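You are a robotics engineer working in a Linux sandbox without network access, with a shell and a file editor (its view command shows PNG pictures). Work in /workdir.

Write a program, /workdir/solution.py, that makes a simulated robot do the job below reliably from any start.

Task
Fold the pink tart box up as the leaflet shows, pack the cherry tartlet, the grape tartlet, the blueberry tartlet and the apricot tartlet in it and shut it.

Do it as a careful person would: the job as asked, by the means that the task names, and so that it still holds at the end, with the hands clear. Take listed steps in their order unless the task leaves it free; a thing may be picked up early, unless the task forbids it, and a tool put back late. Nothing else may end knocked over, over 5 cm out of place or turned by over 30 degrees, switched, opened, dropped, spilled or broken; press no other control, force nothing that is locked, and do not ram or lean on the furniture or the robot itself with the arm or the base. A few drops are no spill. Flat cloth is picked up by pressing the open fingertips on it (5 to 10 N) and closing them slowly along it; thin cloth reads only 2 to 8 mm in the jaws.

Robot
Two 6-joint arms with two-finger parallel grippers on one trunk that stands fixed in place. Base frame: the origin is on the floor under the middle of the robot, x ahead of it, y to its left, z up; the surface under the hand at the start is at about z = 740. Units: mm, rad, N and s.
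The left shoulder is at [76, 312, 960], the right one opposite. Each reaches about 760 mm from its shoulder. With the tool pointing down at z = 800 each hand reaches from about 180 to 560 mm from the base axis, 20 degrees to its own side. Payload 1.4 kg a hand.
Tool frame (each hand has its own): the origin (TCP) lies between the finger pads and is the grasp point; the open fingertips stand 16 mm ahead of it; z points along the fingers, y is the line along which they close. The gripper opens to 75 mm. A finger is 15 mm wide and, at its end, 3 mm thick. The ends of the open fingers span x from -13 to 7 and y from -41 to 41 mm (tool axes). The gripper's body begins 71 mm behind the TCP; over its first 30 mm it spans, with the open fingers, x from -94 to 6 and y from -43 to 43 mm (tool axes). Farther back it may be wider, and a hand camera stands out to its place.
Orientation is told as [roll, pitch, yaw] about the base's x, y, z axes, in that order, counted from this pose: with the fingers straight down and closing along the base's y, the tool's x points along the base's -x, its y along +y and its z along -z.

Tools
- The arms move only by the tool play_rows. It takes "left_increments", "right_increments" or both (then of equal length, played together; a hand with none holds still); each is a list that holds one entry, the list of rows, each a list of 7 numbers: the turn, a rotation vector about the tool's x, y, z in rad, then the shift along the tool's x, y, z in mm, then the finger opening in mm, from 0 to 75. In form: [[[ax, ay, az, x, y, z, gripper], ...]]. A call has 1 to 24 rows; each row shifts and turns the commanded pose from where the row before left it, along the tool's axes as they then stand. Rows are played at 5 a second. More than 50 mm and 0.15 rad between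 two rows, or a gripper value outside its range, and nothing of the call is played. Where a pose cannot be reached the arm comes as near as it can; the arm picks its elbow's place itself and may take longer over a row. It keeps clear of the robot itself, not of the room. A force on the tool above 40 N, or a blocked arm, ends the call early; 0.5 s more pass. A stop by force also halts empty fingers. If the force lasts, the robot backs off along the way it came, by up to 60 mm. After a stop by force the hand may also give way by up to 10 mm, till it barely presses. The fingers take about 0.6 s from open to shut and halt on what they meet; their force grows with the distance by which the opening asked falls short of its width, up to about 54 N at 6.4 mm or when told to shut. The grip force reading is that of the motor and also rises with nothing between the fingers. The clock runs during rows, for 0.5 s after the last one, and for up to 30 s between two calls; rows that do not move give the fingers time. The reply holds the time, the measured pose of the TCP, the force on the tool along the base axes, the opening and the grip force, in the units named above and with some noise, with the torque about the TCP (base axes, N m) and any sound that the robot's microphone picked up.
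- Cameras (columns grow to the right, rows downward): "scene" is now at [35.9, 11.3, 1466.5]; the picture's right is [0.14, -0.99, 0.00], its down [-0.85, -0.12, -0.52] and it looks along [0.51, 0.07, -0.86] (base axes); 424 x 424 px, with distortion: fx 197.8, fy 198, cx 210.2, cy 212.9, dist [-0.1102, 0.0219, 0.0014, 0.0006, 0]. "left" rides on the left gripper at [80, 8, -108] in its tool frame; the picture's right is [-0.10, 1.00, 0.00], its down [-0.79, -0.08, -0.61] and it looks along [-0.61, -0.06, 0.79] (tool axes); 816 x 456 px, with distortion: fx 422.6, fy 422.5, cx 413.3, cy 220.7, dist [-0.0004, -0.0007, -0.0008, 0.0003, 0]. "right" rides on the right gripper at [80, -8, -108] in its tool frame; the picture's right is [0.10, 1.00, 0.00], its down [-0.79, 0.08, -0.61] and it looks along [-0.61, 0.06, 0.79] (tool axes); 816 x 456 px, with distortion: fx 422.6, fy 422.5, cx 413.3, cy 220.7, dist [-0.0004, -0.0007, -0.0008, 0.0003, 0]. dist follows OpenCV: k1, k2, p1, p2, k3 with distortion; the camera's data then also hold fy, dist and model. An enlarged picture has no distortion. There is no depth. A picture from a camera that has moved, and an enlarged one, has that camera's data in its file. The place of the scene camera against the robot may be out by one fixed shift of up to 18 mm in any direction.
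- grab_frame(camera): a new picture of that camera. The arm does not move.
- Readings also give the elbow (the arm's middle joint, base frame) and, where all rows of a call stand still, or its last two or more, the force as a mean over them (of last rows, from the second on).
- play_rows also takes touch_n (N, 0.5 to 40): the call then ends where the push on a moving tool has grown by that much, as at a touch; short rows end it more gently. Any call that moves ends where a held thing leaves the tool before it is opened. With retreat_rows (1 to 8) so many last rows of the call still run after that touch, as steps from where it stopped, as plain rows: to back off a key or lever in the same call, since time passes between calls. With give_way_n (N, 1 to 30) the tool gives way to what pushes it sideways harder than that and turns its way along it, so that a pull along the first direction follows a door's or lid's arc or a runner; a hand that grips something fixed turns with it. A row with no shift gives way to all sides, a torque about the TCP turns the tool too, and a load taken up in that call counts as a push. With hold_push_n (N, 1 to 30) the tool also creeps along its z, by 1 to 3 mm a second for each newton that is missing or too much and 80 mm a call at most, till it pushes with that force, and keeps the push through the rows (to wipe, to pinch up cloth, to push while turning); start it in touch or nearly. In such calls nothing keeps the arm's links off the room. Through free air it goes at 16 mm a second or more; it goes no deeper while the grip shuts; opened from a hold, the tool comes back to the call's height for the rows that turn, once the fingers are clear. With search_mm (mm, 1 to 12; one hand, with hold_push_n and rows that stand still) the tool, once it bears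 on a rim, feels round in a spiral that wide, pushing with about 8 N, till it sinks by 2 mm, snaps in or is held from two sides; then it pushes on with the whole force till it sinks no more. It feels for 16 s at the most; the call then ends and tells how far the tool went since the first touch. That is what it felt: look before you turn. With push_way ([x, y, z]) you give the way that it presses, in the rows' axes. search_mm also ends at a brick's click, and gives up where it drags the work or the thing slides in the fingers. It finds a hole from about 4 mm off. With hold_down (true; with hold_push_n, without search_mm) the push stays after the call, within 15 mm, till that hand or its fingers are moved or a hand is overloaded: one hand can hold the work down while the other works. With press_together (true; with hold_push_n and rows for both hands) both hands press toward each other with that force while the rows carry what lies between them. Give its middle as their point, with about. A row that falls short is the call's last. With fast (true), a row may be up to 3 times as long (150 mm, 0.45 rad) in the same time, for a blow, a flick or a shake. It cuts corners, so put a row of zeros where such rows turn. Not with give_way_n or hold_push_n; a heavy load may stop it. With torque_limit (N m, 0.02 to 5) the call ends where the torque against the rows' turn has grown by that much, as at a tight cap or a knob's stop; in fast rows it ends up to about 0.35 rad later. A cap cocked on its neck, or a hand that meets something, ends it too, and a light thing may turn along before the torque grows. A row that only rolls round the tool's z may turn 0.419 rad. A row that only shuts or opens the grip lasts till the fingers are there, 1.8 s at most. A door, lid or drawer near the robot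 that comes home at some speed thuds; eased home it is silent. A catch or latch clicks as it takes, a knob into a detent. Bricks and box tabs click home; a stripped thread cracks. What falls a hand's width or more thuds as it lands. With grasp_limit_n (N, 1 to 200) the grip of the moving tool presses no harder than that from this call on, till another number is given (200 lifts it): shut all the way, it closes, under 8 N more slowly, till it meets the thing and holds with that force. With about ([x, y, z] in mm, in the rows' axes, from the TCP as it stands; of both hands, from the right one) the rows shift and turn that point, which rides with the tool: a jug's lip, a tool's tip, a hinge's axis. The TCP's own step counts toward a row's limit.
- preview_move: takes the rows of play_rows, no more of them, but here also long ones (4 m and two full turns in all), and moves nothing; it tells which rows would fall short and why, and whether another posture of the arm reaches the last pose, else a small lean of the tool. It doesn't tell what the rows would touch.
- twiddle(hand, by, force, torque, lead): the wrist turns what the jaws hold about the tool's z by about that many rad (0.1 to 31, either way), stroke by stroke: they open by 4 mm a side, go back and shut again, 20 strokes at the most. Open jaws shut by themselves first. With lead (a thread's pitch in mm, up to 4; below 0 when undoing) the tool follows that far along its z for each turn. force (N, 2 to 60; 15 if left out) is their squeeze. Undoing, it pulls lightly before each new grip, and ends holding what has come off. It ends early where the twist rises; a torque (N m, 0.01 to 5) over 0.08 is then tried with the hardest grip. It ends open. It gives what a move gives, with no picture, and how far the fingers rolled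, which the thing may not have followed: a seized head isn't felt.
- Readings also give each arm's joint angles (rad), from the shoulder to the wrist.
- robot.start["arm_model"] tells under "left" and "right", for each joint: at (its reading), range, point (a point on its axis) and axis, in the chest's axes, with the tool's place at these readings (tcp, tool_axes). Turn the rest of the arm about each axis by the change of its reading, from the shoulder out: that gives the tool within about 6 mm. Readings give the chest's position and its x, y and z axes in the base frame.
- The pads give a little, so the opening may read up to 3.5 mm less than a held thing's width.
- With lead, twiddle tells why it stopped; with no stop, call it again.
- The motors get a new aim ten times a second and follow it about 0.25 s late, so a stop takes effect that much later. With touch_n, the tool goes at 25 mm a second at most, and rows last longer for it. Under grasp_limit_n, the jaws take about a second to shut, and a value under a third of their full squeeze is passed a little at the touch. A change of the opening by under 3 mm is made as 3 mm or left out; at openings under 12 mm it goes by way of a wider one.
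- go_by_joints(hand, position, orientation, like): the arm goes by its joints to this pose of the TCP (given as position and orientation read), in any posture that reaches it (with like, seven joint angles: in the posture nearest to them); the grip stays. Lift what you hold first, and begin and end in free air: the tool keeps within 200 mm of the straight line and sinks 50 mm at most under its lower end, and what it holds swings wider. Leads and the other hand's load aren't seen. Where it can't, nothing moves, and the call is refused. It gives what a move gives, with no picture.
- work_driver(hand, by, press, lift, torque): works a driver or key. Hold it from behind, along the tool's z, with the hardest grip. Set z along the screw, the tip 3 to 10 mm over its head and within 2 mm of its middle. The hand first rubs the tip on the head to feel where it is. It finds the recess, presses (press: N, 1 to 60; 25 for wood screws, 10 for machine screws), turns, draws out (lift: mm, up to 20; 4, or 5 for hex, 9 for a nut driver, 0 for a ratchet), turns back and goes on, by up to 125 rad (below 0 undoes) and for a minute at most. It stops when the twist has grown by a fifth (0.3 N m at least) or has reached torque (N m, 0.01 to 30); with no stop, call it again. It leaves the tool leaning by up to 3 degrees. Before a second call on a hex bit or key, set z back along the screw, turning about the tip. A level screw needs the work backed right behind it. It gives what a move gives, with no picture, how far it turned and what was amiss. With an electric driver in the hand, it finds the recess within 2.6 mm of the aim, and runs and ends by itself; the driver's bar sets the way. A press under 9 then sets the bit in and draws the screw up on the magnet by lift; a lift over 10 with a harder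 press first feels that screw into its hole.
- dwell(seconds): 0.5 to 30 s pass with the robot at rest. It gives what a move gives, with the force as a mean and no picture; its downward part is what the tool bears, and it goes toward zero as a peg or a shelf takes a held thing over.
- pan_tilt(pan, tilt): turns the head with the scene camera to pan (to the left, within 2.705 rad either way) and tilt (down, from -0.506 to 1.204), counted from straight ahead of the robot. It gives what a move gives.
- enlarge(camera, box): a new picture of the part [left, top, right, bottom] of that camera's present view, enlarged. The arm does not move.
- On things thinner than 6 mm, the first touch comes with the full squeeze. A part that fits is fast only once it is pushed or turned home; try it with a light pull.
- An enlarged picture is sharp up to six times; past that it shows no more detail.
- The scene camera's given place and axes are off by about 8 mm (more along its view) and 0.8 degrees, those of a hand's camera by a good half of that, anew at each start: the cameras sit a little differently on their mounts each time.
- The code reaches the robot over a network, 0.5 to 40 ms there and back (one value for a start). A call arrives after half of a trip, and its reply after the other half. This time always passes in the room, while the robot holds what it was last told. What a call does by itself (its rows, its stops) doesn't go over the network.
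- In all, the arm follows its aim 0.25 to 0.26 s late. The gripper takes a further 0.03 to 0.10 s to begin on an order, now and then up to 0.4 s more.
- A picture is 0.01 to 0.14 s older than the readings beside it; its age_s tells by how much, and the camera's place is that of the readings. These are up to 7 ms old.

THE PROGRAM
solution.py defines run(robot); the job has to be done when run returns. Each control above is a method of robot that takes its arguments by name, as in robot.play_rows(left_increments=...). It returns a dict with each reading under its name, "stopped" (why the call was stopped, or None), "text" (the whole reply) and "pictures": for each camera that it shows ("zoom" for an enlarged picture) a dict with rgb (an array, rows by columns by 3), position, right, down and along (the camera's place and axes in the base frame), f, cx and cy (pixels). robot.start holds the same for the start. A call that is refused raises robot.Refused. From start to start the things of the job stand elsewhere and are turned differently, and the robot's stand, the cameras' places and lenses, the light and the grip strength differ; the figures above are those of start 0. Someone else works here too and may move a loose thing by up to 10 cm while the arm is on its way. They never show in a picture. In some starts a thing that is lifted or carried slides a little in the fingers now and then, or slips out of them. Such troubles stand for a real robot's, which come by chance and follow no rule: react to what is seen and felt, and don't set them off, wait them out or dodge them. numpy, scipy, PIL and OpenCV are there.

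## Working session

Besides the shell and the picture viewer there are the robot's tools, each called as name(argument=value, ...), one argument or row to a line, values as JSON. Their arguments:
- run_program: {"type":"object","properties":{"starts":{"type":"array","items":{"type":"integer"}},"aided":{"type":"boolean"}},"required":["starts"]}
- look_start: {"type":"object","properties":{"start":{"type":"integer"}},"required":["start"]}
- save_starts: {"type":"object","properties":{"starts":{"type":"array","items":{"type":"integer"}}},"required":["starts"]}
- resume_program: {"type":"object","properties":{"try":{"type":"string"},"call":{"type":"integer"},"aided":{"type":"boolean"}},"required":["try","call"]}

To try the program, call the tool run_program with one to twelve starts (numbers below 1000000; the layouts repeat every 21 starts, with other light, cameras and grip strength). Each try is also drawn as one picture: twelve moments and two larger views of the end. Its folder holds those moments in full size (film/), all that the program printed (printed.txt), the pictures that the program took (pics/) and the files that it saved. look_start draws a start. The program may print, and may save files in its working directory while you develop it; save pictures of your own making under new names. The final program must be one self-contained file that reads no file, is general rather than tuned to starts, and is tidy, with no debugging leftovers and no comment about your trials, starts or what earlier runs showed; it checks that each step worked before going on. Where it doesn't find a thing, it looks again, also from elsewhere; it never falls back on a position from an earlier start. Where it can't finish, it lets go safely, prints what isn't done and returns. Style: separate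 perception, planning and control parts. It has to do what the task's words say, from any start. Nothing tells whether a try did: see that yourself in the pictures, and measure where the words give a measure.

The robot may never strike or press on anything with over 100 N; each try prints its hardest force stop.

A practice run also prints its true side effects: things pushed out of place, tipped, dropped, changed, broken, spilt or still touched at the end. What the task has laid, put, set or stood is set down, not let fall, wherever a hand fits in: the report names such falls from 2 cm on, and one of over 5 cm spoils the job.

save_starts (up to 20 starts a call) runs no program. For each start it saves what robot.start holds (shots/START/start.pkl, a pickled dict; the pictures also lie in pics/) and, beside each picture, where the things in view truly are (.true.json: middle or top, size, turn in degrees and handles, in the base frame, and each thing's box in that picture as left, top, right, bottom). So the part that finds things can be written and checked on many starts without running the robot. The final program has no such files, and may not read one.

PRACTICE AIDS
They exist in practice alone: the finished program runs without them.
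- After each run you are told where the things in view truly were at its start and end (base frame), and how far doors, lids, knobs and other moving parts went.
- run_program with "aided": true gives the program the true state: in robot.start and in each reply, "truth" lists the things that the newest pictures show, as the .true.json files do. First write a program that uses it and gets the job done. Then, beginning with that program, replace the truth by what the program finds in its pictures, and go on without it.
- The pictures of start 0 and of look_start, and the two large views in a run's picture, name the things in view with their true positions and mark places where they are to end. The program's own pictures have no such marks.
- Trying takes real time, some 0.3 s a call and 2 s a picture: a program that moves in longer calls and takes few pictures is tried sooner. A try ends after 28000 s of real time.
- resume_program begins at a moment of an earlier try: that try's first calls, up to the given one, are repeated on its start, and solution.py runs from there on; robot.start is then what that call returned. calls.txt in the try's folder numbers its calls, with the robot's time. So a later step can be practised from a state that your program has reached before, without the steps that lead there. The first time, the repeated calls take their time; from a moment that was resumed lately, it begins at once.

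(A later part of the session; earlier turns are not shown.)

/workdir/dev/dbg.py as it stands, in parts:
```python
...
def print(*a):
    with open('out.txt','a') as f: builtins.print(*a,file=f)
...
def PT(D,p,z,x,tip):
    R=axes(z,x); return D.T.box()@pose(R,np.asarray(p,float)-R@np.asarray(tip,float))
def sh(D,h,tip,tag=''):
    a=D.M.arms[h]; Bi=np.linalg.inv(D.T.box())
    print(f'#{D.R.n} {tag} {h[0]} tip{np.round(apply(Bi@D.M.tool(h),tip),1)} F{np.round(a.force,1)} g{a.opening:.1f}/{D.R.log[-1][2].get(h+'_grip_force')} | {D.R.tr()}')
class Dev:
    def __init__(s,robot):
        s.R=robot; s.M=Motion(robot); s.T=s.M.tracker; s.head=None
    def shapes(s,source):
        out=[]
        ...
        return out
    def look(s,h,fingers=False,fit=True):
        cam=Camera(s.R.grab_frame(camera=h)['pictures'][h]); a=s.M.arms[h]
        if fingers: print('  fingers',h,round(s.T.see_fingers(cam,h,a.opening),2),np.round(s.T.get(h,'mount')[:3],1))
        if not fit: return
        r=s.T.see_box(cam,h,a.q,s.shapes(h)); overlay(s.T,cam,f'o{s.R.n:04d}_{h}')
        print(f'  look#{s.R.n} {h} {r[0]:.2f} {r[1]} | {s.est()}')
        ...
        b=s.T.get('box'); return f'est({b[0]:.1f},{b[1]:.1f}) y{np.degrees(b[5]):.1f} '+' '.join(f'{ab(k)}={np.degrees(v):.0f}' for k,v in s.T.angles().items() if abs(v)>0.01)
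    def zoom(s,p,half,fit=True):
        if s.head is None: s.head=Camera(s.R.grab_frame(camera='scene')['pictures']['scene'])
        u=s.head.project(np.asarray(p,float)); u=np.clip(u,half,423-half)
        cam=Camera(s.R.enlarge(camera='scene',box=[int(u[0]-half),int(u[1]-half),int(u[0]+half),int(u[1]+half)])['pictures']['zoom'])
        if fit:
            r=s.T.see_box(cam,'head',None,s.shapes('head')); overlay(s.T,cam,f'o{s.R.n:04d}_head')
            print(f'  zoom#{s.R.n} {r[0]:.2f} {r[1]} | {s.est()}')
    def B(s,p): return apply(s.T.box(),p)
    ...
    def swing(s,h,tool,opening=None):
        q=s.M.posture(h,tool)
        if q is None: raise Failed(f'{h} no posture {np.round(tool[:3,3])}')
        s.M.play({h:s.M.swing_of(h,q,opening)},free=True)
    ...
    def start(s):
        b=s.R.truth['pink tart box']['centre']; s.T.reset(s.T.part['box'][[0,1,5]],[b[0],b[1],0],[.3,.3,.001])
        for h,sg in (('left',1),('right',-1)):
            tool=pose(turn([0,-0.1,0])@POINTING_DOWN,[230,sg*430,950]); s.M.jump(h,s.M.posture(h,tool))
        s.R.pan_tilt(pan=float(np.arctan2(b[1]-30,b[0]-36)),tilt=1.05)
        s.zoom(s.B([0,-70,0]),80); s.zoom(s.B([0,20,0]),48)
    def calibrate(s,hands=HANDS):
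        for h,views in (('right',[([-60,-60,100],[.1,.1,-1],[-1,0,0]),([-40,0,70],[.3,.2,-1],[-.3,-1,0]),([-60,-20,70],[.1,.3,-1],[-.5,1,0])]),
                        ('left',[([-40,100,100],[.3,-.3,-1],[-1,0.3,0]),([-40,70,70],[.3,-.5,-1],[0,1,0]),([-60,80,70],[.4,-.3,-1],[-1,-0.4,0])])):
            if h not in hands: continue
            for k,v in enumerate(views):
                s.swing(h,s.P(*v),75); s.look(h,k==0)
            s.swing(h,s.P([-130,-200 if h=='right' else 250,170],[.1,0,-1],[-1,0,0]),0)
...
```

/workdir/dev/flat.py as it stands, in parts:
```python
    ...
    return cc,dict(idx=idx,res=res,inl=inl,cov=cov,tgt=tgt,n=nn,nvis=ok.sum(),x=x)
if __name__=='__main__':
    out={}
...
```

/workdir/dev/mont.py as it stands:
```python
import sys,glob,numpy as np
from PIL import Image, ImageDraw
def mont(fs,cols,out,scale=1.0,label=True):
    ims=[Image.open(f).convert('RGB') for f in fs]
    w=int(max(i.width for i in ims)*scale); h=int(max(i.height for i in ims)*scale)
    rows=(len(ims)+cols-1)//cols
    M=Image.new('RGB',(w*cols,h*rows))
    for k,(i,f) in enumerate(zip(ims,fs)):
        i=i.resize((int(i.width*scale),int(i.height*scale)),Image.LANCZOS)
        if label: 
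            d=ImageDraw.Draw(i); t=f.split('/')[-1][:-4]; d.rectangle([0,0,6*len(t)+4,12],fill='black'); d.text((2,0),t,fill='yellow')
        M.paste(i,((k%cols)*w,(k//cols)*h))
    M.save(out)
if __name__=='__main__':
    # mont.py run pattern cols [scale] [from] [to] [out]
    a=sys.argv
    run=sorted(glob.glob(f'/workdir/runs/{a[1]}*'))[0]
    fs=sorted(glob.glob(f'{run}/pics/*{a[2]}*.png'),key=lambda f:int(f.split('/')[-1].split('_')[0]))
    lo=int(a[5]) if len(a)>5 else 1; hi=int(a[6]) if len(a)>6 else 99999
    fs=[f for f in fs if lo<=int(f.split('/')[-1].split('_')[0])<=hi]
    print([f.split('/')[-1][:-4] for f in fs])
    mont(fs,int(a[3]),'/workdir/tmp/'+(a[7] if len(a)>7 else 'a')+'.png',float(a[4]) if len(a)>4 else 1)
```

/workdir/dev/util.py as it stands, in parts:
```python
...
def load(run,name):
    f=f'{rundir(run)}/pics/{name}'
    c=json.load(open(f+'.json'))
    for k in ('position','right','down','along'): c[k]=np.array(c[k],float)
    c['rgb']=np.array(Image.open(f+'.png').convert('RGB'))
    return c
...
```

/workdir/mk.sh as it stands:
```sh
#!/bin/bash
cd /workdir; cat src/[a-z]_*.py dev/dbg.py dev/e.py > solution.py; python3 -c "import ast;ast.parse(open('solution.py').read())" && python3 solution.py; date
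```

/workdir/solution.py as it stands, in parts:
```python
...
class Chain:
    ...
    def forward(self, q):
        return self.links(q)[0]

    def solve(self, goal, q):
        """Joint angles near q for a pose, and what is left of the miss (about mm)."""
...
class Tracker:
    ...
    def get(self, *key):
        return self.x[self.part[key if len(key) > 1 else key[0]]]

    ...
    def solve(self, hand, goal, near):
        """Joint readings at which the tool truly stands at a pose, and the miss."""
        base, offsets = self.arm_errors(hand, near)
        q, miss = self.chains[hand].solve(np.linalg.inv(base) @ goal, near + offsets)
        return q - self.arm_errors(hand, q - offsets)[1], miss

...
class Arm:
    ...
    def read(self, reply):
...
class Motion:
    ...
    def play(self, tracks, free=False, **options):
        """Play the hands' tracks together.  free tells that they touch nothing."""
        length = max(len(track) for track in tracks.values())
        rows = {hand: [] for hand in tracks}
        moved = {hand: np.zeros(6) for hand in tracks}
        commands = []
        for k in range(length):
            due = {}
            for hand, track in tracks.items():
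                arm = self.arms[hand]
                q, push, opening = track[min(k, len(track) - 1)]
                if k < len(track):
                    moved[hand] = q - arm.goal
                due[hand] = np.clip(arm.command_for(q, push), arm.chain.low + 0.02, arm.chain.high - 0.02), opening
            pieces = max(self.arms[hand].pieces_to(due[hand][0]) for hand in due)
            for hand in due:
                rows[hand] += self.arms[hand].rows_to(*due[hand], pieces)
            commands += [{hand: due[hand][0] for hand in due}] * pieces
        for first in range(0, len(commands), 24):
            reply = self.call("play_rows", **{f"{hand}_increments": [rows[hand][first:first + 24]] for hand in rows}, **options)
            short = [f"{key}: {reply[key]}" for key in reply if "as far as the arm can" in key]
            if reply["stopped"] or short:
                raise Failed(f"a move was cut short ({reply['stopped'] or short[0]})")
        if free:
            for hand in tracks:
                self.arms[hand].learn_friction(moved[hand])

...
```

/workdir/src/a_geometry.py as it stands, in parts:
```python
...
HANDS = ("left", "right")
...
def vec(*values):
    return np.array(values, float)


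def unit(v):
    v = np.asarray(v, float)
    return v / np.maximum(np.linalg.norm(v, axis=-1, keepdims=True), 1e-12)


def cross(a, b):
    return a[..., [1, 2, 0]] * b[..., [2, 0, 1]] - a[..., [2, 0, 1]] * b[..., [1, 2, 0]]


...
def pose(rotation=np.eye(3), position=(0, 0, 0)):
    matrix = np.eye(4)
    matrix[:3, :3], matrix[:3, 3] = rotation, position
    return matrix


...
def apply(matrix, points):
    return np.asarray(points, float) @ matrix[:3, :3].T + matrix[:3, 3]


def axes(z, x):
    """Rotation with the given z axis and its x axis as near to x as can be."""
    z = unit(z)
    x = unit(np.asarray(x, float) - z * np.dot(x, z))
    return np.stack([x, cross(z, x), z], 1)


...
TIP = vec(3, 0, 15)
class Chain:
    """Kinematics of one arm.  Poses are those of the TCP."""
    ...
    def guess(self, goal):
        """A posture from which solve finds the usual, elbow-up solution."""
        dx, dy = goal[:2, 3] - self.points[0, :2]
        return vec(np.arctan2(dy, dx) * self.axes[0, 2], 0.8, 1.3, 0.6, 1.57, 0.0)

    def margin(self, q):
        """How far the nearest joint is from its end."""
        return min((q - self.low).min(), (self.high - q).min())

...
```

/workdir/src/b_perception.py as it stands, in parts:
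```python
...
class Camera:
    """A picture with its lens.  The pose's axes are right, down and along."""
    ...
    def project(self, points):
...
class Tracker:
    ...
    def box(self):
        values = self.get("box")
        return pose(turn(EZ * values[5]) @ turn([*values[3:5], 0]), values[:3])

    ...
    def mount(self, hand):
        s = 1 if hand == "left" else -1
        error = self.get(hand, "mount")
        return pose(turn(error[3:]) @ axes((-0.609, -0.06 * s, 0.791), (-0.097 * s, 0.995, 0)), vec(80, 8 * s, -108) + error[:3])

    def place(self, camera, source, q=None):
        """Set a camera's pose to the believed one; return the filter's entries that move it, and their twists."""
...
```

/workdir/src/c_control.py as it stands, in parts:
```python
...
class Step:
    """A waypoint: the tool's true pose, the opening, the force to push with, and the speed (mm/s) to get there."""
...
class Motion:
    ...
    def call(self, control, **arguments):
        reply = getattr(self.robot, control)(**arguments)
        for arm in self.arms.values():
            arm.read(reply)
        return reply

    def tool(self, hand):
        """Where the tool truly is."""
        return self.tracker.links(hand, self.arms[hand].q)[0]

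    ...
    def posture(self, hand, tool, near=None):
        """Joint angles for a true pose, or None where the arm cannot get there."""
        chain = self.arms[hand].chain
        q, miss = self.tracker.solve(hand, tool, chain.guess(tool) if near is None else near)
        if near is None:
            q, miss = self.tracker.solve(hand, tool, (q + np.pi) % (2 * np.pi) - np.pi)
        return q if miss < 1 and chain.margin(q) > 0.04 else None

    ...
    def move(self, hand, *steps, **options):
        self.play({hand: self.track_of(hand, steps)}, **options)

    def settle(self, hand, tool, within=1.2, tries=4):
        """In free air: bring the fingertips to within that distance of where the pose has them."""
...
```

run_program(
  starts=[0],
  aided=true,
)

```text
start 0: the program ran to its end; ended at 51 s after 36 calls; force stops 0; side effects: none; picture: runs/012_start0/film.png
truly, at the start (base frame, mm): pink tart box middle [360.0, -191.0, 742.0], turned 180.0 degrees; cherry tartlet middle [362.0, 165.0, 762.0], turned -51.0 degrees; pink tart box inside top [360.0, -193.0, 743.0], turned 180.0 degrees; grape tartlet middle [415.0, 98.0, 762.0], turned -28.0 degrees; blueberry tartlet middle [440.0, 228.0, 762.0], turned -5.0 degrees; apricot tartlet middle [494.0, 160.0, 762.0], turned 18.0 degrees; pink tart box front wall middle [360.0, -80.0, 741.0], turned to 0.0 degrees (shut 90.0, open 0.0); pink tart box right front ear middle [254.0, -79.0, 741.0], turned to 0.0 degrees (shut 90.0, open 0.0); pink tart box wall top middle [360.0, -52.0, 741.0], turned to -0.0 degrees (shut 90.0, open 0.0); pink tart box right side middle [254.0, -191.0, 742.0], turned to -0.0 degrees (shut 90.0, open 0.0); pink tart box inner wall middle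 [360.0, -25.0, 741.0], turned to -0.0 degrees (shut 90.0, open 0.0); pink tart box left front ear middle [466.0, -79.0, 741.0], turned to 0.0 degrees (shut 90.0, open 0.0); pink tart box left side middle [466.0, -191.0, 742.0], turned to -0.0 degrees (shut 90.0, open 0.0); pink tart box back wall middle [360.0, -303.0, 742.0], turned to -0.0 degrees (shut 90.0, open 0.0); pink tart box right back ear middle [254.0, -302.0, 742.0], turned to -0.0 degrees (shut 90.0, open 0.0); pink tart box left back ear middle [466.0, -302.0, 742.0], turned to -0.0 degrees (shut 90.0, open 0.0)
truly, at the end (base frame, mm): pink tart box middle [342.0, -193.0, 742.0], turned -179.0 degrees; cherry tartlet middle [362.0, 165.0, 762.0], turned -51.0 degrees; pink tart box inside top [342.0, -194.0, 743.0], turned -179.0 degrees; grape tartlet middle [415.0, 98.0, 762.0], turned -28.0 degrees; blueberry tartlet middle [440.0, 228.0, 762.0], turned -5.0 degrees; apricot tartlet middle [494.0, 160.0, 762.0], turned 18.0 degrees; pink tart box left side middle [448.0, -191.0, 742.0], turned to 1.9 degrees (shut 90.0, open 0.0); pink tart box left back ear middle [450.0, -302.0, 742.0], turned to 0.0 degrees (shut 90.0, open 0.0); pink tart box left front ear middle [446.0, -79.0, 742.0], turned to 0.0 degrees (shut 90.0, open 0.0); pink tart box front wall middle [340.0, -81.0, 742.0], turned to 0.1 degrees (shut 90.0, open 0.0); pink tart box back wall middle [344.0, -304.0, 742.0], turned to -0.0 degrees (shut 90.0, open 0.0); pink tart box wall top middle [340.0, -54.0, 742.0], turned to -0.0 degrees (shut 90.0, open 0.0); box leaflet middle [654.0, -263.0, 873.0], turned -91.0 degrees; pink tart box inner wall middle [339.0, -26.0, 742.0], turned to -0.0 degrees (shut 90.0, open 0.0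); pink tart box right side middle [236.0, -194.0, 742.0], turned to 0.0 degrees (shut 90.0, open 0.0); pink tart box left lid wing middle [441.0, -412.0, 742.0], turned to 0.0 degrees (shut 90.0, open 0.0)
truly, parts that move: pink tart box front wall turns from 90 (shut) to 0 (open) degrees: 0 at the start, 0 to 0.1 on the way, 0.1 at the end; pink tart box right front ear turns from 90 (shut) to 0 (open) degrees: 0 at the start, 0 to 0 on the way, 0 at the end; pink tart box wall top turns from 90 (shut) to 0 (open) degrees: -0 at the start, -0 to -0 on the way, -0 at the end; pink tart box right side turns from 90 (shut) to 0 (open) degrees: -0 at the start, -0 to -0 on the way, 0 at the end; pink tart box inner wall turns from 90 (shut) to 0 (open) degrees: -0 at the start, -0 to -0 on the way, -0 at the end; pink tart box left front ear turns from 90 (shut) to 0 (open) degrees: 0 at the start, 0 to 0 on the way, 0 at the end; pink tart box left side turns from 90 (shut) to 0 (open) degrees: -0 at the start, -0 to 15.2 on the way, 1.9 at the end; pink tart box back wall turns from 90 (shut) to 0 (open) degrees: -0 at the start, -0 to -0 on the way, -0 at the end
```

```bash
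cd /workdir && tail -n +7 runs/012*/out.txt; python3 dev/mont.py 012 right 2 0.8 20
```

```text
  look#16 right 0.97 102 | est(360.0,-191.0) y0.0 
  look#18 right 0.99 72 | est(360.0,-191.0) y0.0 
#22  r tip[74.2  0.8 10. ] F[ 4.3  1.7 -1.3] g61.9/0.0 | box(360,-191,742) y0 t0 
#23  r tip[77.3  2.3  1.6] F[-6.3 -1.  16.3] g61.6/0.2 | box(360,-191,742) y0 t0 
#23  r tip[139.2   1.7  -1.6] F[-6.3 -1.  16.3] g61.6/0.2 | box(360,-191,742) y0 t0 
#25  r tip[80.9  2.9  3. ] F[ 4.4  1.  13.8] g51.8/7.9 | box(362,-191,741) y0 t0 FS=0.5 
#25  r tip[132.6   2.2   0.8] F[ 4.4  1.  13.8] g51.8/7.9 | box(362,-191,741) y0 t0 FS=0.5 
#27 0 r tip[80.2  2.6  3. ] F[ 5.3  1.3 13.1] g51.8/7.0 | box(362,-191,741) y0 t0 FS=4.3 
     B [132.    1.9   3.9] [-0.05, 0.61, -0.06]
#28 3 r tip[80.   2.4  3.1] F[ 3.4  0.7 12.5] g51.8/6.6 | box(362,-191,741) y0 t0 FS=7.6 
     B [131.7   1.8   6.7] [-0.03, 0.59, -0.03]
#29 6 r tip[80.   2.4  3. ] F[ 4.2  0.6 12.4] g51.5/6.5 | box(362,-191,741) y0 t0 FS=10.8 
     B [131.1   1.8   9.3] [-0.08, 0.63, 0.0]
#30 10 r tip[80.   2.7  3.1] F[ 4.6  0.9 11.6] g51.5/4.9 | box(362,-191,741) y0 t0 FS=15.2 
     B [130.5   2.1  13. ] [-0.11, 0.64, -0.04]
#32 15 r tip[82.3 -0.5  3.2] F[ 2.5  0.4 10.8] g29.9/0.1 | box(359,-191,742) y0 t0 FS=1.4 
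     B [111.2  -0.9  10.9] [-0.07, 0.24, 0.01]
#33  r tip[73.2  1.   4.7] F[1.5 0.4 1.3] g74.9/0.1 | box(350,-192,741) y0 t0 FS=1.7 
#34  r tip[54.4 -1.7 71.8] F[ 0.6 -1.7 -2.4] g74.9/0.0 | box(342,-193,742) y1 t0 FS=1.9 
#35  r tip[53.6 -1.6 72.6] F[ 1.4  0.1 -2. ] g74.9/0.0 | box(342,-193,742) y1 t0 FS=1.9 
['022_right', '028_right', '031_right', '036_right', '043_right']
```

```bash
cd /workdir && cat > dev/e.py <<'EOF'
def exp(D):
    M=D.M; D.start(); D.calibrate(['right'])
    h='right'; Y=0; X=70
    def P(phi,w,zz,X=X):
        r=np.radians(phi); return PT(D,[X,Y,zz],[np.sin(r),0,-np.cos(r)],[0,-1,0],[3,w/2,15])
    A=lambda w: vec(3,w/2,15)
    D.swing(h,P(-3,66,50),66); D.look(h)
    M.move(h,Step(P(-3,66,12),speed=50),free=True); D.look(h); M.settle(h,P(-3,66,10)); sh(D,h,A(66))
    N=22
    M.move(h,Step(P(-3.5,66,3),speed=20),Step(P(-3.5,66,3),push=[0,0,-N],point=A(50),rows=3)); sh(D,h,A(66)); sh(D,h,A(-66))
    M.move(h,Step(P(-3.5,60,3),0,push=[0,0,-N],point=A(50),rows=8),grasp_limit_n=14); w=M.arms[h].opening; sh(D,h,A(w)); sh(D,h,A(-w))
    for k,phi in enumerate((0,5,10,15,20,25,30,35,40,45)):
        M.move(h,Step(P(phi,56,3+3*np.sin(np.radians(phi)),X=74),push=[0,0,-N],point=A(57),speed=50),grasp_limit_n=14+0.1*(k%2)); w=M.arms[h].opening; sh(D,h,A(w),phi); print('     B',np.round(apply(np.linalg.inv(D.T.box())@M.tool(h),A(-w)),1), D.R.log[-1][2]['right_wrist_torque'])
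        if phi in (25,45): D.look(h,fit=False)
        if w<45: break
    M.move(h,Step(P(phi,56,5,X=74),push=[0,0,-3],point=A(57),rows=2),Step(P(phi,56,12,X=72),75,point=A(57),rows=4)); sh(D,h,A(75))
    M.move(h,Step(P(phi,75,70,X=40),75,speed=50)); sh(D,h,A(75))
    M.call('dwell',seconds=10); sh(D,h,A(75))
    D.look('right',fit=False)
EOF
./mk.sh
```

```text
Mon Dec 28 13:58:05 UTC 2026
```

run_program(
  starts=[0],
  aided=true,
)

```text
start 0: the program ran to its end; ended at 54 s after 33 calls; force stops 0; side effects: none; picture: runs/013_start0/film.png
truly, at the start (base frame, mm): pink tart box middle [360.0, -191.0, 742.0], turned 180.0 degrees; cherry tartlet middle [362.0, 165.0, 762.0], turned -51.0 degrees; pink tart box inside top [360.0, -193.0, 743.0], turned 180.0 degrees; grape tartlet middle [415.0, 98.0, 762.0], turned -28.0 degrees; blueberry tartlet middle [440.0, 228.0, 762.0], turned -5.0 degrees; apricot tartlet middle [494.0, 160.0, 762.0], turned 18.0 degrees; pink tart box front wall middle [360.0, -80.0, 741.0], turned to 0.0 degrees (shut 90.0, open 0.0); pink tart box right front ear middle [254.0, -79.0, 741.0], turned to 0.0 degrees (shut 90.0, open 0.0); pink tart box wall top middle [360.0, -52.0, 741.0], turned to -0.0 degrees (shut 90.0, open 0.0); pink tart box right side middle [254.0, -191.0, 742.0], turned to -0.0 degrees (shut 90.0, open 0.0); pink tart box inner wall middle [360.0, -25.0, 741.0], turned to -0.0 degrees (shut 90.0, open 0.0); pink tart box left front ear middle [466.0, -79.0, 741.0], turned to 0.0 degrees (shut 90.0, open 0.0); pink tart box left side middle [466.0, -191.0, 742.0], turned to -0.0 degrees (shut 90.0, open 0.0); pink tart box back wall middle [360.0, -303.0, 742.0], turned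 to -0.0 degrees (shut 90.0, open 0.0); pink tart box right back ear middle [254.0, -302.0, 742.0], turned to -0.0 degrees (shut 90.0, open 0.0); pink tart box left back ear middle [466.0, -302.0, 742.0], turned to -0.0 degrees (shut 90.0, open 0.0)
truly, at the end (base frame, mm): pink tart box middle [350.0, -193.0, 742.0], turned -179.0 degrees; cherry tartlet middle [362.0, 165.0, 762.0], turned -51.0 degrees; pink tart box inside top [350.0, -195.0, 743.0], turned -179.0 degrees; grape tartlet middle [415.0, 98.0, 762.0], turned -28.0 degrees; blueberry tartlet middle [440.0, 228.0, 762.0], turned -5.0 degrees; apricot tartlet middle [494.0, 160.0, 762.0], turned 18.0 degrees; pink tart box left side middle [456.0, -192.0, 744.0], turned to 5.8 degrees (shut 90.0, open 0.0); pink tart box left front ear middle [454.0, -79.0, 744.0], turned to 0.0 degrees (shut 90.0, open 0.0); pink tart box left back ear middle [458.0, -302.0, 744.0], turned to 0.0 degrees (shut 90.0, open 0.0); pink tart box front wall middle [349.0, -82.0, 742.0], turned to 0.0 degrees (shut 90.0, open 0.0); pink tart box back wall middle [352.0, -305.0, 742.0], turned to -0.0 degrees (shut 90.0, open 0.0); pink tart box wall top middle [348.0, -54.0, 742.0], turned to -0.0 degrees (shut 90.0, open 0.0); pink tart box inner wall middle [348.0, -27.0, 742.0], turned to -0.0 degrees (shut 90.0, open 0.0); pink tart box right side middle [244.0, -195.0, 742.0], turned to 0.0 degrees (shut 90.0, open 0.0); box leaflet middle [654.0, -263.0, 873.0], turned -91.0 degrees; pink tart box right front ear middle [243.0, -83.0, 742.0], turned to 0.0 degrees (shut 90.0, open 0.0)
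truly, parts that move: pink tart box front wall turns from 90 (shut) to 0 (open) degrees: 0 at the start, 0 to 0 on the way, 0 at the end; pink tart box right front ear turns from 90 (shut) to 0 (open) degrees: 0 at the start, 0 to 0 on the way, 0 at the end; pink tart box wall top turns from 90 (shut) to 0 (open) degrees: -0 at the start, -0 to -0 on the way, -0 at the end; pink tart box right side turns from 90 (shut) to 0 (open) degrees: -0 at the start, -0 to -0 on the way, 0 at the end; pink tart box inner wall turns from 90 (shut) to 0 (open) degrees: -0 at the start, -0 to -0 on the way, -0 at the end; pink tart box left front ear turns from 90 (shut) to 0 (open) degrees: 0 at the start, 0 to 0 on the way, 0 at the end; pink tart box left side turns from 90 (shut) to 0 (open) degrees: -0 at the start, -0 to 20.3 on the way, 5.8 at the end; pink tart box back wall turns from 90 (shut) to 0 (open) degrees: -0 at the start, -0 to -0 on the way, -0 at the end
```

```bash
cd /workdir && tail -n +9 runs/013*/out.txt; python3 dev/mont.py 013 right 2 0.8 20
```

```text
#22  r tip[72.   0.2 12.1] F[-4.5 -1.2  1.5] g65.9/0.0 | box(360,-191,742) y0 t0 
#23  r tip[72.3 -0.3  0.7] F[-7.1 -1.6 22.1] g65.5/0.2 | box(360,-191,742) y0 t0 
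#23  r tip[138.2   0.4  -3. ] F[-7.1 -1.6 22.1] g65.5/0.2 | box(360,-191,742) y0 t0 
#24  r tip[77.8 -0.2  1.6] F[ 3.7  0.8 18.3] g53.6/10.6 | box(361,-191,741) y0 t0 FS=0.5 
#24  r tip[131.4   0.4  -0.6] F[ 3.7  0.8 18.3] g53.6/10.6 | box(361,-191,741) y0 t0 FS=0.5 
#25 0 r tip[77.5 -0.3  1.7] F[ 3.5 -0.1 17.2] g53.6/9.5 | box(361,-191,741) y0 t0 FS=3.9 
     B [131.1   0.3   2.2] [-0.1, 0.74, 0.14]
#26 5 r tip[77.  -0.2  1.8] F[ 3.9  1.1 16.9] g53.3/8.8 | box(361,-191,741) y0 t0 FS=9.7 
     B [130.    0.4   7. ] [-0.14, 0.75, 0.08]
#27 10 r tip[77.3  0.2  1.8] F[ 5.   0.3 15.8] g52.6/10.7 | box(361,-191,741) y0 t0 FS=14.9 
     B [129.    0.7  11.4] [-0.14, 0.75, 0.2]
#28 15 r tip[75.5 -0.1  1.9] F[ 4.5  1.  15.2] g52.2/10.2 | box(361,-191,741) y0 t0 FS=20.3 
     B [125.9   0.3  15.4] [-0.2, 0.65, 0.17]
#29 20 r tip[80.7 -1.6  2.1] F[ 0.   1.  14.1] g0.0/0.0 | box(362,-191,741) y0 t0 FS=5.8 
     B [80.7 -1.6  2.1] [-0.07, 0.1, -0.01]
#30  r tip[59.2 -3.6  7.7] F[ 1.7  0.3 -2.4] g74.9/0.1 | box(350,-193,742) y1 t0 FS=5.8 
#31  r tip[43.3  0.1 73.1] F[ 3.6  0.2 -1.7] g74.9/0.0 | box(350,-193,742) y1 t0 FS=5.8 
#32  r tip[40.4 -0.7 73. ] F[ 3.3  1.4 -1.2] g74.9/0.1 | box(350,-193,742) y1 t0 FS=5.8 
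['022_right', '040_right']
```

```bash
cd /workdir && cat > dev/e.py <<'EOF'
def close(D,src,p,half=70):
    cam=Camera(D.R.grab_frame(camera=src)['pictures'][src]) if not hasattr(D,'cc') else D.cc
    D.cc=cam; D.T.place(cam,src,D.M.arms[src].q); u=cam.project(np.asarray(p,float)); u=np.clip(u,[half,half*.56],[815-half,455-half*.56])
    D.R.enlarge(camera=src,box=[int(u[0]-half),int(u[1]-half*.56),int(u[0]+half),int(u[1]+half*.56)])
def watch(D,h,eye,target,up=(0,0,1)):
    al=unit(np.subtract(target,eye)); cam=D.T.box()@pose(axes(al,cross(al,vec(*up))),eye)
    return cam@np.linalg.inv(D.T.mount(h))
def exp(D):
    M=D.M; D.start(); D.calibrate()
    h='right'; Y=30; X=70
    for up in ([0,0,1],[0,0,-1],[1,0,0],[-1,0,0]):
        t=watch(D,'left',[185,200,60],[130,30,5],up); q=M.posture('left',t); print(up,np.round(t[:3,3]),np.round(t[:3,2],2),q)
    t=watch(D,'left',[185,200,75],[130,30,5],[0,0,-1])
    def P(phi,w,zz,X=X):
        r=np.radians(phi); return PT(D,[X,Y,zz],[np.sin(r),0,-np.cos(r)],[0,-1,0],[3,w/2,15])
    A=lambda w: vec(3,w/2,15)
    D.swing(h,P(-3,66,50),66); D.look(h)
    t=D.P([165,130,25],[0,-1,-.25],[0,0,1]); t0=t.copy(); t0[2,3]+=120
    D.swing('left',t0,75); M.move('left',Step(t)); D.look('left')
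    M.move(h,Step(P(-3,66,12),speed=50),free=True); D.look(h); M.settle(h,P(-3,66,10)); sh(D,h,A(66))
    N=22
    M.move(h,Step(P(-3.5,66,3),speed=20),Step(P(-3.5,66,3),push=[0,0,-N],point=A(50),rows=3)); sh(D,h,A(66)); sh(D,h,A(-66))
    close(D,'left',D.B([130,Y,3]))
    M.move(h,Step(P(-3.5,60,3),0,push=[0,0,-N],point=A(50),rows=8),grasp_limit_n=12); w=M.arms[h].opening; sh(D,h,A(w)); sh(D,h,A(-w))
    close(D,'left',D.B([130,Y,3]))
    for k,phi in enumerate((5,12,14,16,18,20,22,24,26,28,30,35,40,45)):
        M.move(h,Step(P(phi,56,3+3*np.sin(np.radians(phi)),X=75),push=[0,0,-N],point=A(57),speed=50),grasp_limit_n=12+0.1*(k%2)); w=M.arms[h].opening; sh(D,h,A(w),phi); print('     B',np.round(apply(np.linalg.inv(D.T.box())@M.tool(h),A(-w)),1), D.R.log[-1][2]['right_wrist_torque'])
        close(D,'left',apply(M.tool(h),A(-w)))
        if w<45: break
    M.move(h,Step(P(phi,56,5,X=74),push=[0,0,-3],point=A(57),rows=2),Step(P(phi,56,12,X=72),75,point=A(57),rows=4)); sh(D,h,A(75))
    M.move(h,Step(P(phi,75,70,X=40),75,speed=50)); sh(D,h,A(75))
    M.call('dwell',seconds=10); sh(D,h,A(75))
    D.look('right',fit=False)
EOF
./mk.sh
```

```text
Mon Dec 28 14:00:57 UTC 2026
```

run_program(
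  starts=[7],
  aided=true,
)

```text
start 7: the program crashed; ended at 39 s after 23 calls; force stops 0; side effects: none; picture: runs/014_start7/film.png
truly, at the start (base frame, mm): pink tart box middle [360.0, -191.0, 742.0], turned 180.0 degrees; cherry tartlet middle [369.0, 180.0, 762.0], turned 80.0 degrees; pink tart box inside top [360.0, -193.0, 743.0], turned 180.0 degrees; grape tartlet middle [383.0, 265.0, 762.0], turned 103.0 degrees; blueberry tartlet middle [270.0, 197.0, 762.0], turned 126.0 degrees; apricot tartlet middle [285.0, 282.0, 762.0], turned 149.0 degrees; pink tart box front wall middle [360.0, -80.0, 741.0], turned to 0.0 degrees (shut 90.0, open 0.0); pink tart box wall top middle [360.0, -52.0, 741.0], turned to -0.0 degrees (shut 90.0, open 0.0); pink tart box inner wall middle [360.0, -25.0, 741.0], turned to -0.0 degrees (shut 90.0, open 0.0); pink tart box right front ear middle [254.0, -79.0, 741.0], turned to 0.0 degrees (shut 90.0, open 0.0); pastry board middle [327.0, 231.0, 746.0], turned 80.0 degrees; pink tart box right side middle [254.0, -191.0, 742.0], turned to -0.0 degrees (shut 90.0, open 0.0); pink tart box left front ear middle [466.0, -79.0, 741.0], turned to 0.0 degrees (shut 90.0, open 0.0); pink tart box left side middle [466.0, -191.0, 742.0], turned to -0.0 degrees (shut 90.0, open 0.0); pink tart box back wall middle [360.0, -303.0, 742.0], turned to -0.0 degrees (shut 90.0, open 0.0); pink tart box right back ear middle [254.0, -302.0, 742.0], turned to -0.0 degrees (shut 90.0, open 0.0)
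truly, at the end (base frame, mm): pink tart box middle [360.0, -191.0, 742.0], turned 180.0 degrees; cherry tartlet middle [369.0, 180.0, 762.0], turned 80.0 degrees; pink tart box inside top [360.0, -193.0, 743.0], turned 180.0 degrees; grape tartlet middle [383.0, 265.0, 762.0], turned 103.0 degrees; blueberry tartlet middle [270.0, 197.0, 762.0], turned 126.0 degrees; apricot tartlet middle [285.0, 282.0, 762.0], turned 149.0 degrees; pink tart box left side middle [466.0, -191.0, 742.0], turned to -0.0 degrees (shut 90.0, open 0.0); pink tart box left front ear middle [466.0, -79.0, 741.0], turned to 0.0 degrees (shut 90.0, open 0.0); pink tart box front wall middle [360.0, -80.0, 741.0], turned to 0.0 degrees (shut 90.0, open 0.0); pink tart box left back ear middle [466.0, -302.0, 742.0], turned to -0.0 degrees (shut 90.0, open 0.0); pink tart box wall top middle [360.0, -52.0, 741.0], turned to -0.0 degrees (shut 90.0, open 0.0); pink tart box inner wall middle [360.0, -25.0, 741.0], turned to -0.0 degrees (shut 90.0, open 0.0); pink tart box back wall middle [360.0, -303.0, 742.0], turned to -0.0 degrees (shut 90.0, open 0.0); box leaflet middle [635.0, -296.0, 873.0], turned -94.0 degrees; pink tart box right side middle [254.0, -191.0, 742.0], turned to -0.0 degrees (shut 90.0, open 0.0); pink tart box right front ear middle [254.0, -79.0, 741.0], turned to 0.0 degrees (shut 90.0, open 0.0)
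truly, parts that move: pink tart box front wall turns from 90 (shut) to 0 (open) degrees: 0 at the start, 0 to 0 on the way, 0 at the end; pink tart box wall top turns from 90 (shut) to 0 (open) degrees: -0 at the start, -0 to -0 on the way, -0 at the end; pink tart box inner wall turns from 90 (shut) to 0 (open) degrees: -0 at the start, -0 to -0 on the way, -0 at the end; pink tart box right front ear turns from 90 (shut) to 0 (open) degrees: 0 at the start, 0 to 0 on the way, 0 at the end; pink tart box right side turns from 90 (shut) to 0 (open) degrees: -0 at the start, -0 to -0 on the way, -0 at the end; pink tart box left front ear turns from 90 (shut) to 0 (open) degrees: 0 at the start, 0 to 0 on the way, 0 at the end; pink tart box left side turns from 90 (shut) to 0 (open) degrees: -0 at the start, -0 to -0 on the way, -0 at the end; pink tart box back wall turns from 90 (shut) to 0 (open) degrees: -0 at the start, -0 to -0 on the way, -0 at the end
Traceback (most recent call last):
  File "solution.py", line 845, in run
    try: exp(Dev(R))
         ~~~^^^^^^^^
  File "solution.py", line 865, in exp
    D.swing('left',t0,75); M.move('left',Step(t)); D.look('left')
    ~~~~~~~^^^^^^^^^^^^^^
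  File "solution.py", line 824, in swing
    if q is None: raise Failed(f'{h} no posture {np.round(tool[:3,3])}')
                  ^^^^^^^^^^^^^^^^^^^^^^^^^^^^^^^^^^^^^^^^^^^^^^^^^^^^^^
<run_path>.Failed: left no posture [525. -46. 886.]
```

```bash
cd /workdir && tail -n +15 runs/014*/out.txt; python3 dev/mont.py 014 zoom 3 0.6 20
```

```text
  look#23 right 0.91 103 | est(360.0,-191.0) y-0.0 
[]Traceback (most recent call last):
  File "/workdir/dev/mont.py", line 22, in <module>
    mont(fs,int(a[3]),'/workdir/tmp/'+(a[7] if len(a)>7 else 'a')+'.png',float(a[4]) if len(a)>4 else 1)
    ~~~~^^^^^^^^^^^^^^^^^^^^^^^^^^^^^^^^^^^^^^^^^^^^^^^^^^^^^^^^^^^^^^^^^^^^^^^^^^^^^^^^^^^^^^^^^^^^^^^^
  File "/workdir/dev/mont.py", line 5, in mont
    w=int(max(i.width for i in ims)*scale); h=int(max(i.height for i in ims)*scale)
          ~~~^^^^^^^^^^^^^^^^^^^^^^
ValueError: max() iterable argument is empty
```

```bash
cd /workdir && python3 - <<'EOF'
import pickle,json
s=pickle.load(open('shots/7/start.pkl','rb'))
print([k for k in s]); print(s['arm_model']['left']); print(json.load(open('shots/7/pics/000_scene.true.json'))[:3] if True else '')
import glob; print(glob.glob('shots/7/*'),glob.glob('shots/7/pics/*'))
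L=pickle.load(open('runs/013_start0/log.pkl','rb')); print({k:v for k,v in L[23][2].items() if k!='truth'})
EOF
```

```text
['stopped', 'text', 'clock', 'left_position', 'left_orientation', 'left_contact_force', 'left_wrist_torque', 'left_opening', 'left_grip_force', 'left_joint angles', 'left_elbow', 'right_position', 'right_orientation', 'right_contact_force', 'right_wrist_torque', 'right_opening', 'right_grip_force', 'right_joint angles', 'right_elbow', 'chest position', 'chest axes', 'head pan, tilt', 'pictures', 'arm_model']
{'at': [0.23248, 0.16389, 0.0, 1.68529, 1.29172, 1.5783, 0.22602], 'range': [[-2.58309, 3.01942], [-1.53589, 2.05949], [0.0, 0.0], [0.03491, 3.05433], [-1.53589, 1.53589], [0.03491, 3.10669], [-2.05949, 2.05949]], 'point': [[60.0, 300.0, -40.9], [79.5, 295.4, 0.0], [79.5, 295.4, 0.0], [121.4, 285.4, 260.5], [366.6, 227.4, 250.8], [405.1, 218.3, 176.8], [366.8, 227.6, 141.5]], 'axis': [[0.0, 0.0, -1.0], [0.2304, 0.9731, 0.0], [0.0, 0.0, 0.0], [0.2304, 0.9731, 0.0], [0.2304, 0.9731, 0.0], [0.9731, -0.2304, 0.0006], [-0.0023, -0.0071, 1.0]], 'slides': [False, False, False, False, False, False, False], 'tcp': [323.1, 228.8, 10.4], 'tool_axes': [[-1.0, 0.0065, -0.0023], [0.0065, 1.0, 0.0071], [0.0023, 0.0071, -1.0]]}Traceback (most recent call last):
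  File "<stdin>", line 3, in <module>
KeyError: slice(None, 3, None)
```

```bash
cd /workdir && cat > dev/dry.py <<'EOF'
"""Kinematic dry run of solution.py: python3 dev/dry.py START"""
import sys,os,json,pickle,runpy,numpy as np
from scipy.spatial.transform import Rotation
def truth_of(n):
    t=json.load(open(f'/workdir/shots/{n}/pics/000_scene.true.json'))
    return t if isinstance(t,list) else [v for v in t.values() if isinstance(v,list)][0]
class Fake:
    class Refused(Exception): pass
    dry=True
    def __init__(s,n,G):
        s.G=G; s.start=pickle.load(open(f'/workdir/shots/{n}/start.pkl','rb')); s.start['truth']=truth_of(n)
        s.ch={h:G['Chain'](s.start,h) for h in G['HANDS']}; s.q={h:c.zero.copy() for h,c in s.ch.items()}
        s.cmd={h:s.ch[h].forward(s.q[h]) for h in s.q}; s.op={h:75. for h in s.q}; s.t=0
    def reply(s):
        r=dict(s.start); r['clock']=s.t
        for h in s.q:
            T=s.ch[h].forward(s.q[h]); r[h+'_position']=T[:3,3].tolist(); r[h+'_orientation']=Rotation.from_matrix(T[:3,:3]@s.G['POINTING_DOWN']).as_euler('xyz').tolist()
            r[h+'_joint angles']=np.insert(s.q[h],2,0).tolist(); r[h+'_opening']=s.op[h]
        r['pictures']=dict(r['pictures'],zoom=r['pictures']['scene'])
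        return r
    def play_rows(s,**k):
        for h in s.q:
            rows=k.get(h+'_increments')
            if rows:
                assert 1<=len(rows[0])<=24
                for row in rows[0]:
                    assert np.linalg.norm(row[:3])<=0.15 and np.linalg.norm(row[3:6])<=50 and 0<=row[6]<=75,row
                    s.cmd[h]=s.cmd[h]@s.G['pose'](s.G['turn'](row[:3]),row[3:6]); s.q[h]=s.ch[h].solve(s.cmd[h],s.q[h])[0]; s.op[h]=row[6]
                n=len(rows[0])
        s.t+=0.5+0.2*n
        return s.reply()
    def go_by_joints(s,hand,position,orientation,like):
        s.q[hand]=np.delete(like,2); s.cmd[hand]=s.ch[hand].forward(s.q[hand]); s.t+=3; return s.reply()
    def __getattr__(s,n): return lambda **k: s.reply()
if __name__=='__main__':
    os.makedirs('/workdir/tmp/dry',exist_ok=True); os.chdir('/workdir/tmp/dry')
    G=runpy.run_path('/workdir/solution.py')
    for n in sys.argv[1:]:
        if os.path.exists('out.txt'): os.remove('out.txt')
        F=Fake(int(n),G)
        try: G['run'](F); print(n,'ok',round(F.t),'s')
        except G['Failed'] as e:
            import traceback; print(n,'FAILED',e,[f.lineno for f in traceback.extract_tb(e.__traceback__)], traceback.extract_tb(e.__traceback__)[2].line[:150])
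EOF
python3 - <<'EOF'
s=open('/workdir/dev/dbg.py').read()
s=s.replace("    def look(s,h,fingers=False,fit=True):\n","    def look(s,h,fingers=False,fit=True):\n        if s.dry: return\n")
s=s.replace("    def zoom(s,p,half,fit=True):\n","    def zoom(s,p,half,fit=True):\n        if s.dry: return\n")
s=s.replace("s.head=None\n","s.head=None; s.dry=type(robot.r).__name__=='Fake'\n")
open('/workdir/dev/dbg.py','w').write(s)
s=open('/workdir/dev/e.py').read()
s=s.replace("    t=D.P([165,130,25],[0,-1,-.25],[0,0,1]); t0=t.copy(); t0[2,3]+=120\n","    t=D.P([165,110,25],[0.15,-1,-.6],[0,0,1]); t0=t.copy(); t0[2,3]+=80\n")
open('/workdir/dev/e.py','w').write(s)
EOF
./mk.sh; python3 dev/dry.py 7; head -8 tmp/dry/out.txt
```

```text
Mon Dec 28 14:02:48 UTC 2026
7 FAILED left no posture [523. -67. 850.] [41, 847, 867, 826] D.swing('left',t0,75); M.move('left',Step(t)); D.look('left')
[0, 0, 1] [ 505. -114.  763.] [-0.29 -0.89  0.35] None
[0, 0, -1] [ 506. -113.  758.] [-0.18 -0.55 -0.82] None
[1, 0, 0] [ 508. -114.  760.] [ 0.35 -0.89 -0.29] [ 0.68  1.2   1.72 -1.02  1.08 -1.75]
[-1, 0, 0] [ 503. -113.  761.] [-0.82 -0.55 -0.18] None
```

```bash
cd /workdir && cat > dev/reach.py <<'EOF'
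import sys,pickle,numpy as np
exec(open('/workdir/src/a_geometry.py').read())
np.set_printoptions(precision=2,suppress=True,linewidth=200)
st=pickle.load(open('/workdir/shots/7/start.pkl','rb'))
CH={h:Chain(st,h) for h in HANDS}
def ik(h,p,z,x,tip=TIP):
    R=axes(z,x); T=pose(R,np.asarray(p,float)-R@tip); c=CH[h]
    q,m=c.solve(T,c.guess(T)); q=(q+np.pi)%(2*np.pi)-np.pi
    return q,m,c.margin(q)
if __name__=='__main__':
    print(CH['left'].low,CH['left'].high)
    for z in ([0.15,-1,-.6],[.3,-1,-.8],[.5,-1,-.6],[.3,-1,-1]):
        for p in ([525,-80,765],[525,-80,845]):
            print(z,p,*ik('left',p,z,[0,0,1]))
EOF
python3 dev/reach.py
```

```text
[-2.58 -1.54  0.03 -1.54  0.03 -2.06] [3.02 2.06 3.05 1.54 3.11 2.06]
[0.15, -1, -0.6] [525, -80, 765] [ 0.43  1.18  1.47 -0.26  0.77  2.48] 0.0028535725160440412 -0.42156120756806503
[0.15, -1, -0.6] [525, -80, 845] [ 0.43  0.96  1.53 -0.1   0.77  2.48] 2.935251295688932e-06 -0.42156431999146493
[0.3, -1, -0.8] [525, -80, 765] [ 0.48  1.08  1.59 -0.27  0.96  2.58] 2.689322744746988e-06 -0.5208265009268715
[0.3, -1, -0.8] [525, -80, 845] [ 0.48  0.87  1.62 -0.08  0.96  2.58] 2.2038988912397896e-06 -0.5208265002387678
[0.5, -1, -0.6] [525, -80, 765] [ 0.52  1.14  1.75 -0.74  1.06  2.83] 0.0005239774002598941 -0.7744468405475993
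[0.5, -1, -0.6] [525, -80, 845] [ 0.52  0.88  1.84 -0.57  1.06  2.83] 0.00043633256640495717 -0.7744468471561405
[0.3, -1, -1] [525, -80, 765] [ 0.49  1.05  1.53 -0.07  1.03  2.53] 0.004726729032419169 -0.4742837431389799
[0.3, -1, -1] [525, -80, 845] [0.49 0.85 1.54 0.12 1.03 2.53] 0.004507696891923967 -0.4742836525033627
```

```bash
cd /workdir && python3 - <<'EOF'
s=open('/workdir/dev/e.py').read()
s=s.replace("    t=D.P([165,110,25],[0.15,-1,-.6],[0,0,1]); t0=t.copy(); t0[2,3]+=80\n    D.swing('left',t0,75)","    t=watch(D,'left',[200,220,85],[160,30,30],[1,0,0]); t0=t.copy(); t0[2,3]+=80; print(t)\n    D.swing('left',t0,0)")
open('/workdir/dev/e.py','w').write(s)
EOF
./mk.sh; python3 dev/dry.py 7; head -9 tmp/dry/out.txt
```

```text
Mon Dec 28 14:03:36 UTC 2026
7 ok 59 s
[0, 0, 1] [ 505. -114.  763.] [-0.29 -0.89  0.35] None
[0, 0, -1] [ 506. -113.  758.] [-0.18 -0.55 -0.82] None
[1, 0, 0] [ 508. -114.  760.] [ 0.35 -0.89 -0.29] [ 0.68  1.2   1.72 -1.02  1.08 -1.75]
[-1, 0, 0] [ 503. -113.  761.] [-0.82 -0.55 -0.18] None
[[  0.89   0.09   0.44 535.76]
 [  0.45  -0.23  -0.86 -98.19]
 [  0.03   0.97  -0.25 788.06]
 [  0.     0.     0.     1.  ]]
#21  r tip[67.2 27.2  1.6] F[-0.1 -0.4  0.2] g66.0/0.1 | box(360,-191,742) y0 t0 
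```

run_program(
  starts=[7],
  aided=true,
)

```text
start 7: the program crashed; ended at 42 s after 24 calls; force stops 0; side effects: none; picture: runs/015_start7/film.png
truly, at the start (base frame, mm): pink tart box middle [360.0, -191.0, 742.0], turned 180.0 degrees; cherry tartlet middle [369.0, 180.0, 762.0], turned 80.0 degrees; pink tart box inside top [360.0, -193.0, 743.0], turned 180.0 degrees; grape tartlet middle [383.0, 265.0, 762.0], turned 103.0 degrees; blueberry tartlet middle [270.0, 197.0, 762.0], turned 126.0 degrees; apricot tartlet middle [285.0, 282.0, 762.0], turned 149.0 degrees; pink tart box front wall middle [360.0, -80.0, 741.0], turned to 0.0 degrees (shut 90.0, open 0.0); pink tart box wall top middle [360.0, -52.0, 741.0], turned to -0.0 degrees (shut 90.0, open 0.0); pink tart box inner wall middle [360.0, -25.0, 741.0], turned to -0.0 degrees (shut 90.0, open 0.0); pink tart box right front ear middle [254.0, -79.0, 741.0], turned to 0.0 degrees (shut 90.0, open 0.0); pastry board middle [327.0, 231.0, 746.0], turned 80.0 degrees; pink tart box right side middle [254.0, -191.0, 742.0], turned to -0.0 degrees (shut 90.0, open 0.0); pink tart box left front ear middle [466.0, -79.0, 741.0], turned to 0.0 degrees (shut 90.0, open 0.0); pink tart box left side middle [466.0, -191.0, 742.0], turned to -0.0 degrees (shut 90.0, open 0.0); pink tart box back wall middle [360.0, -303.0, 742.0], turned to -0.0 degrees (shut 90.0, open 0.0); pink tart box right back ear middle [254.0, -302.0, 742.0], turned to -0.0 degrees (shut 90.0, open 0.0)
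truly, at the end (base frame, mm): pink tart box middle [360.0, -191.0, 742.0], turned 180.0 degrees; cherry tartlet middle [369.0, 180.0, 762.0], turned 80.0 degrees; pink tart box inside top [360.0, -193.0, 743.0], turned 180.0 degrees; grape tartlet middle [383.0, 265.0, 762.0], turned 103.0 degrees; blueberry tartlet middle [270.0, 197.0, 762.0], turned 126.0 degrees; apricot tartlet middle [285.0, 282.0, 762.0], turned 149.0 degrees; pink tart box left side middle [466.0, -191.0, 742.0], turned to -0.0 degrees (shut 90.0, open 0.0); pink tart box left front ear middle [466.0, -79.0, 741.0], turned to 0.0 degrees (shut 90.0, open 0.0); pink tart box wall top middle [360.0, -52.0, 741.0], turned to -0.0 degrees (shut 90.0, open 0.0); pink tart box front wall middle [360.0, -80.0, 741.0], turned to 0.0 degrees (shut 90.0, open 0.0); pink tart box inner wall middle [360.0, -25.0, 741.0], turned to -0.0 degrees (shut 90.0, open 0.0); pink tart box left back ear middle [466.0, -302.0, 742.0], turned to -0.0 degrees (shut 90.0, open 0.0); pink tart box back wall middle [360.0, -303.0, 742.0], turned to -0.0 degrees (shut 90.0, open 0.0); box leaflet middle [635.0, -296.0, 873.0], turned -94.0 degrees; pink tart box right front ear middle [254.0, -79.0, 741.0], turned to 0.0 degrees (shut 90.0, open 0.0); pink tart box right side middle [254.0, -191.0, 742.0], turned to -0.0 degrees (shut 90.0, open 0.0)
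truly, parts that move: pink tart box front wall turns from 90 (shut) to 0 (open) degrees: 0 at the start, 0 to 0 on the way, 0 at the end; pink tart box wall top turns from 90 (shut) to 0 (open) degrees: -0 at the start, -0 to -0 on the way, -0 at the end; pink tart box inner wall turns from 90 (shut) to 0 (open) degrees: -0 at the start, -0 to -0 on the way, -0 at the end; pink tart box right front ear turns from 90 (shut) to 0 (open) degrees: 0 at the start, 0 to 0 on the way, 0 at the end; pink tart box right side turns from 90 (shut) to 0 (open) degrees: -0 at the start, -0 to -0 on the way, -0 at the end; pink tart box left front ear turns from 90 (shut) to 0 (open) degrees: 0 at the start, 0 to 0 on the way, 0 at the end; pink tart box left side turns from 90 (shut) to 0 (open) degrees: -0 at the start, -0 to -0 on the way, -0 at the end; pink tart box back wall turns from 90 (shut) to 0 (open) degrees: -0 at the start, -0 to -0 on the way, -0 at the end
Traceback (most recent call last):
  File "solution.py", line 847, in run
    try: exp(Dev(R))
         ~~~^^^^^^^^
  File "solution.py", line 867, in exp
    D.swing('left',t0,0); M.move('left',Step(t)); D.look('left')
    ~~~~~~~^^^^^^^^^^^^^
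  File "solution.py", line 827, in swing
    s.M.play({h:s.M.swing_of(h,q,opening)},free=True)
    ~~~~~~~~^^^^^^^^^^^^^^^^^^^^^^^^^^^^^^^^^^^^^^^^^
  File "solution.py", line 732, in play
    raise Failed(f"a move was cut short ({reply['stopped'] or short[0]})")
<run_path>.Failed: a move was cut short (left hand out of reach, approached as far as the arm can: row 15 (row 15: the arm would meet the other arm; short by 7.0 mm and 0.07 rad))
```

```bash
cd /workdir && tail -n +19 runs/015*/out.txt; python3 dev/mont.py 015 zoom 3 0.6 20
```

```text
 [  0.     0.     0.     1.  ]]
[]Traceback (most recent call last):
  File "/workdir/dev/mont.py", line 22, in <module>
    mont(fs,int(a[3]),'/workdir/tmp/'+(a[7] if len(a)>7 else 'a')+'.png',float(a[4]) if len(a)>4 else 1)
    ~~~~^^^^^^^^^^^^^^^^^^^^^^^^^^^^^^^^^^^^^^^^^^^^^^^^^^^^^^^^^^^^^^^^^^^^^^^^^^^^^^^^^^^^^^^^^^^^^^^^
  File "/workdir/dev/mont.py", line 5, in mont
    w=int(max(i.width for i in ims)*scale); h=int(max(i.height for i in ims)*scale)
          ~~~^^^^^^^^^^^^^^^^^^^^^^
ValueError: max() iterable argument is empty
```

```bash
cd /workdir && sed -i 's/Y=30; X=70/Y=-30; X=70/; s/\[200,220,85\],\[160,30,30\]/[200,265,90],[160,70,35]/' dev/e.py && ./mk.sh; python3 dev/dry.py 7
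```

```text
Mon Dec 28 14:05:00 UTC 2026
7 ok 59 s
```

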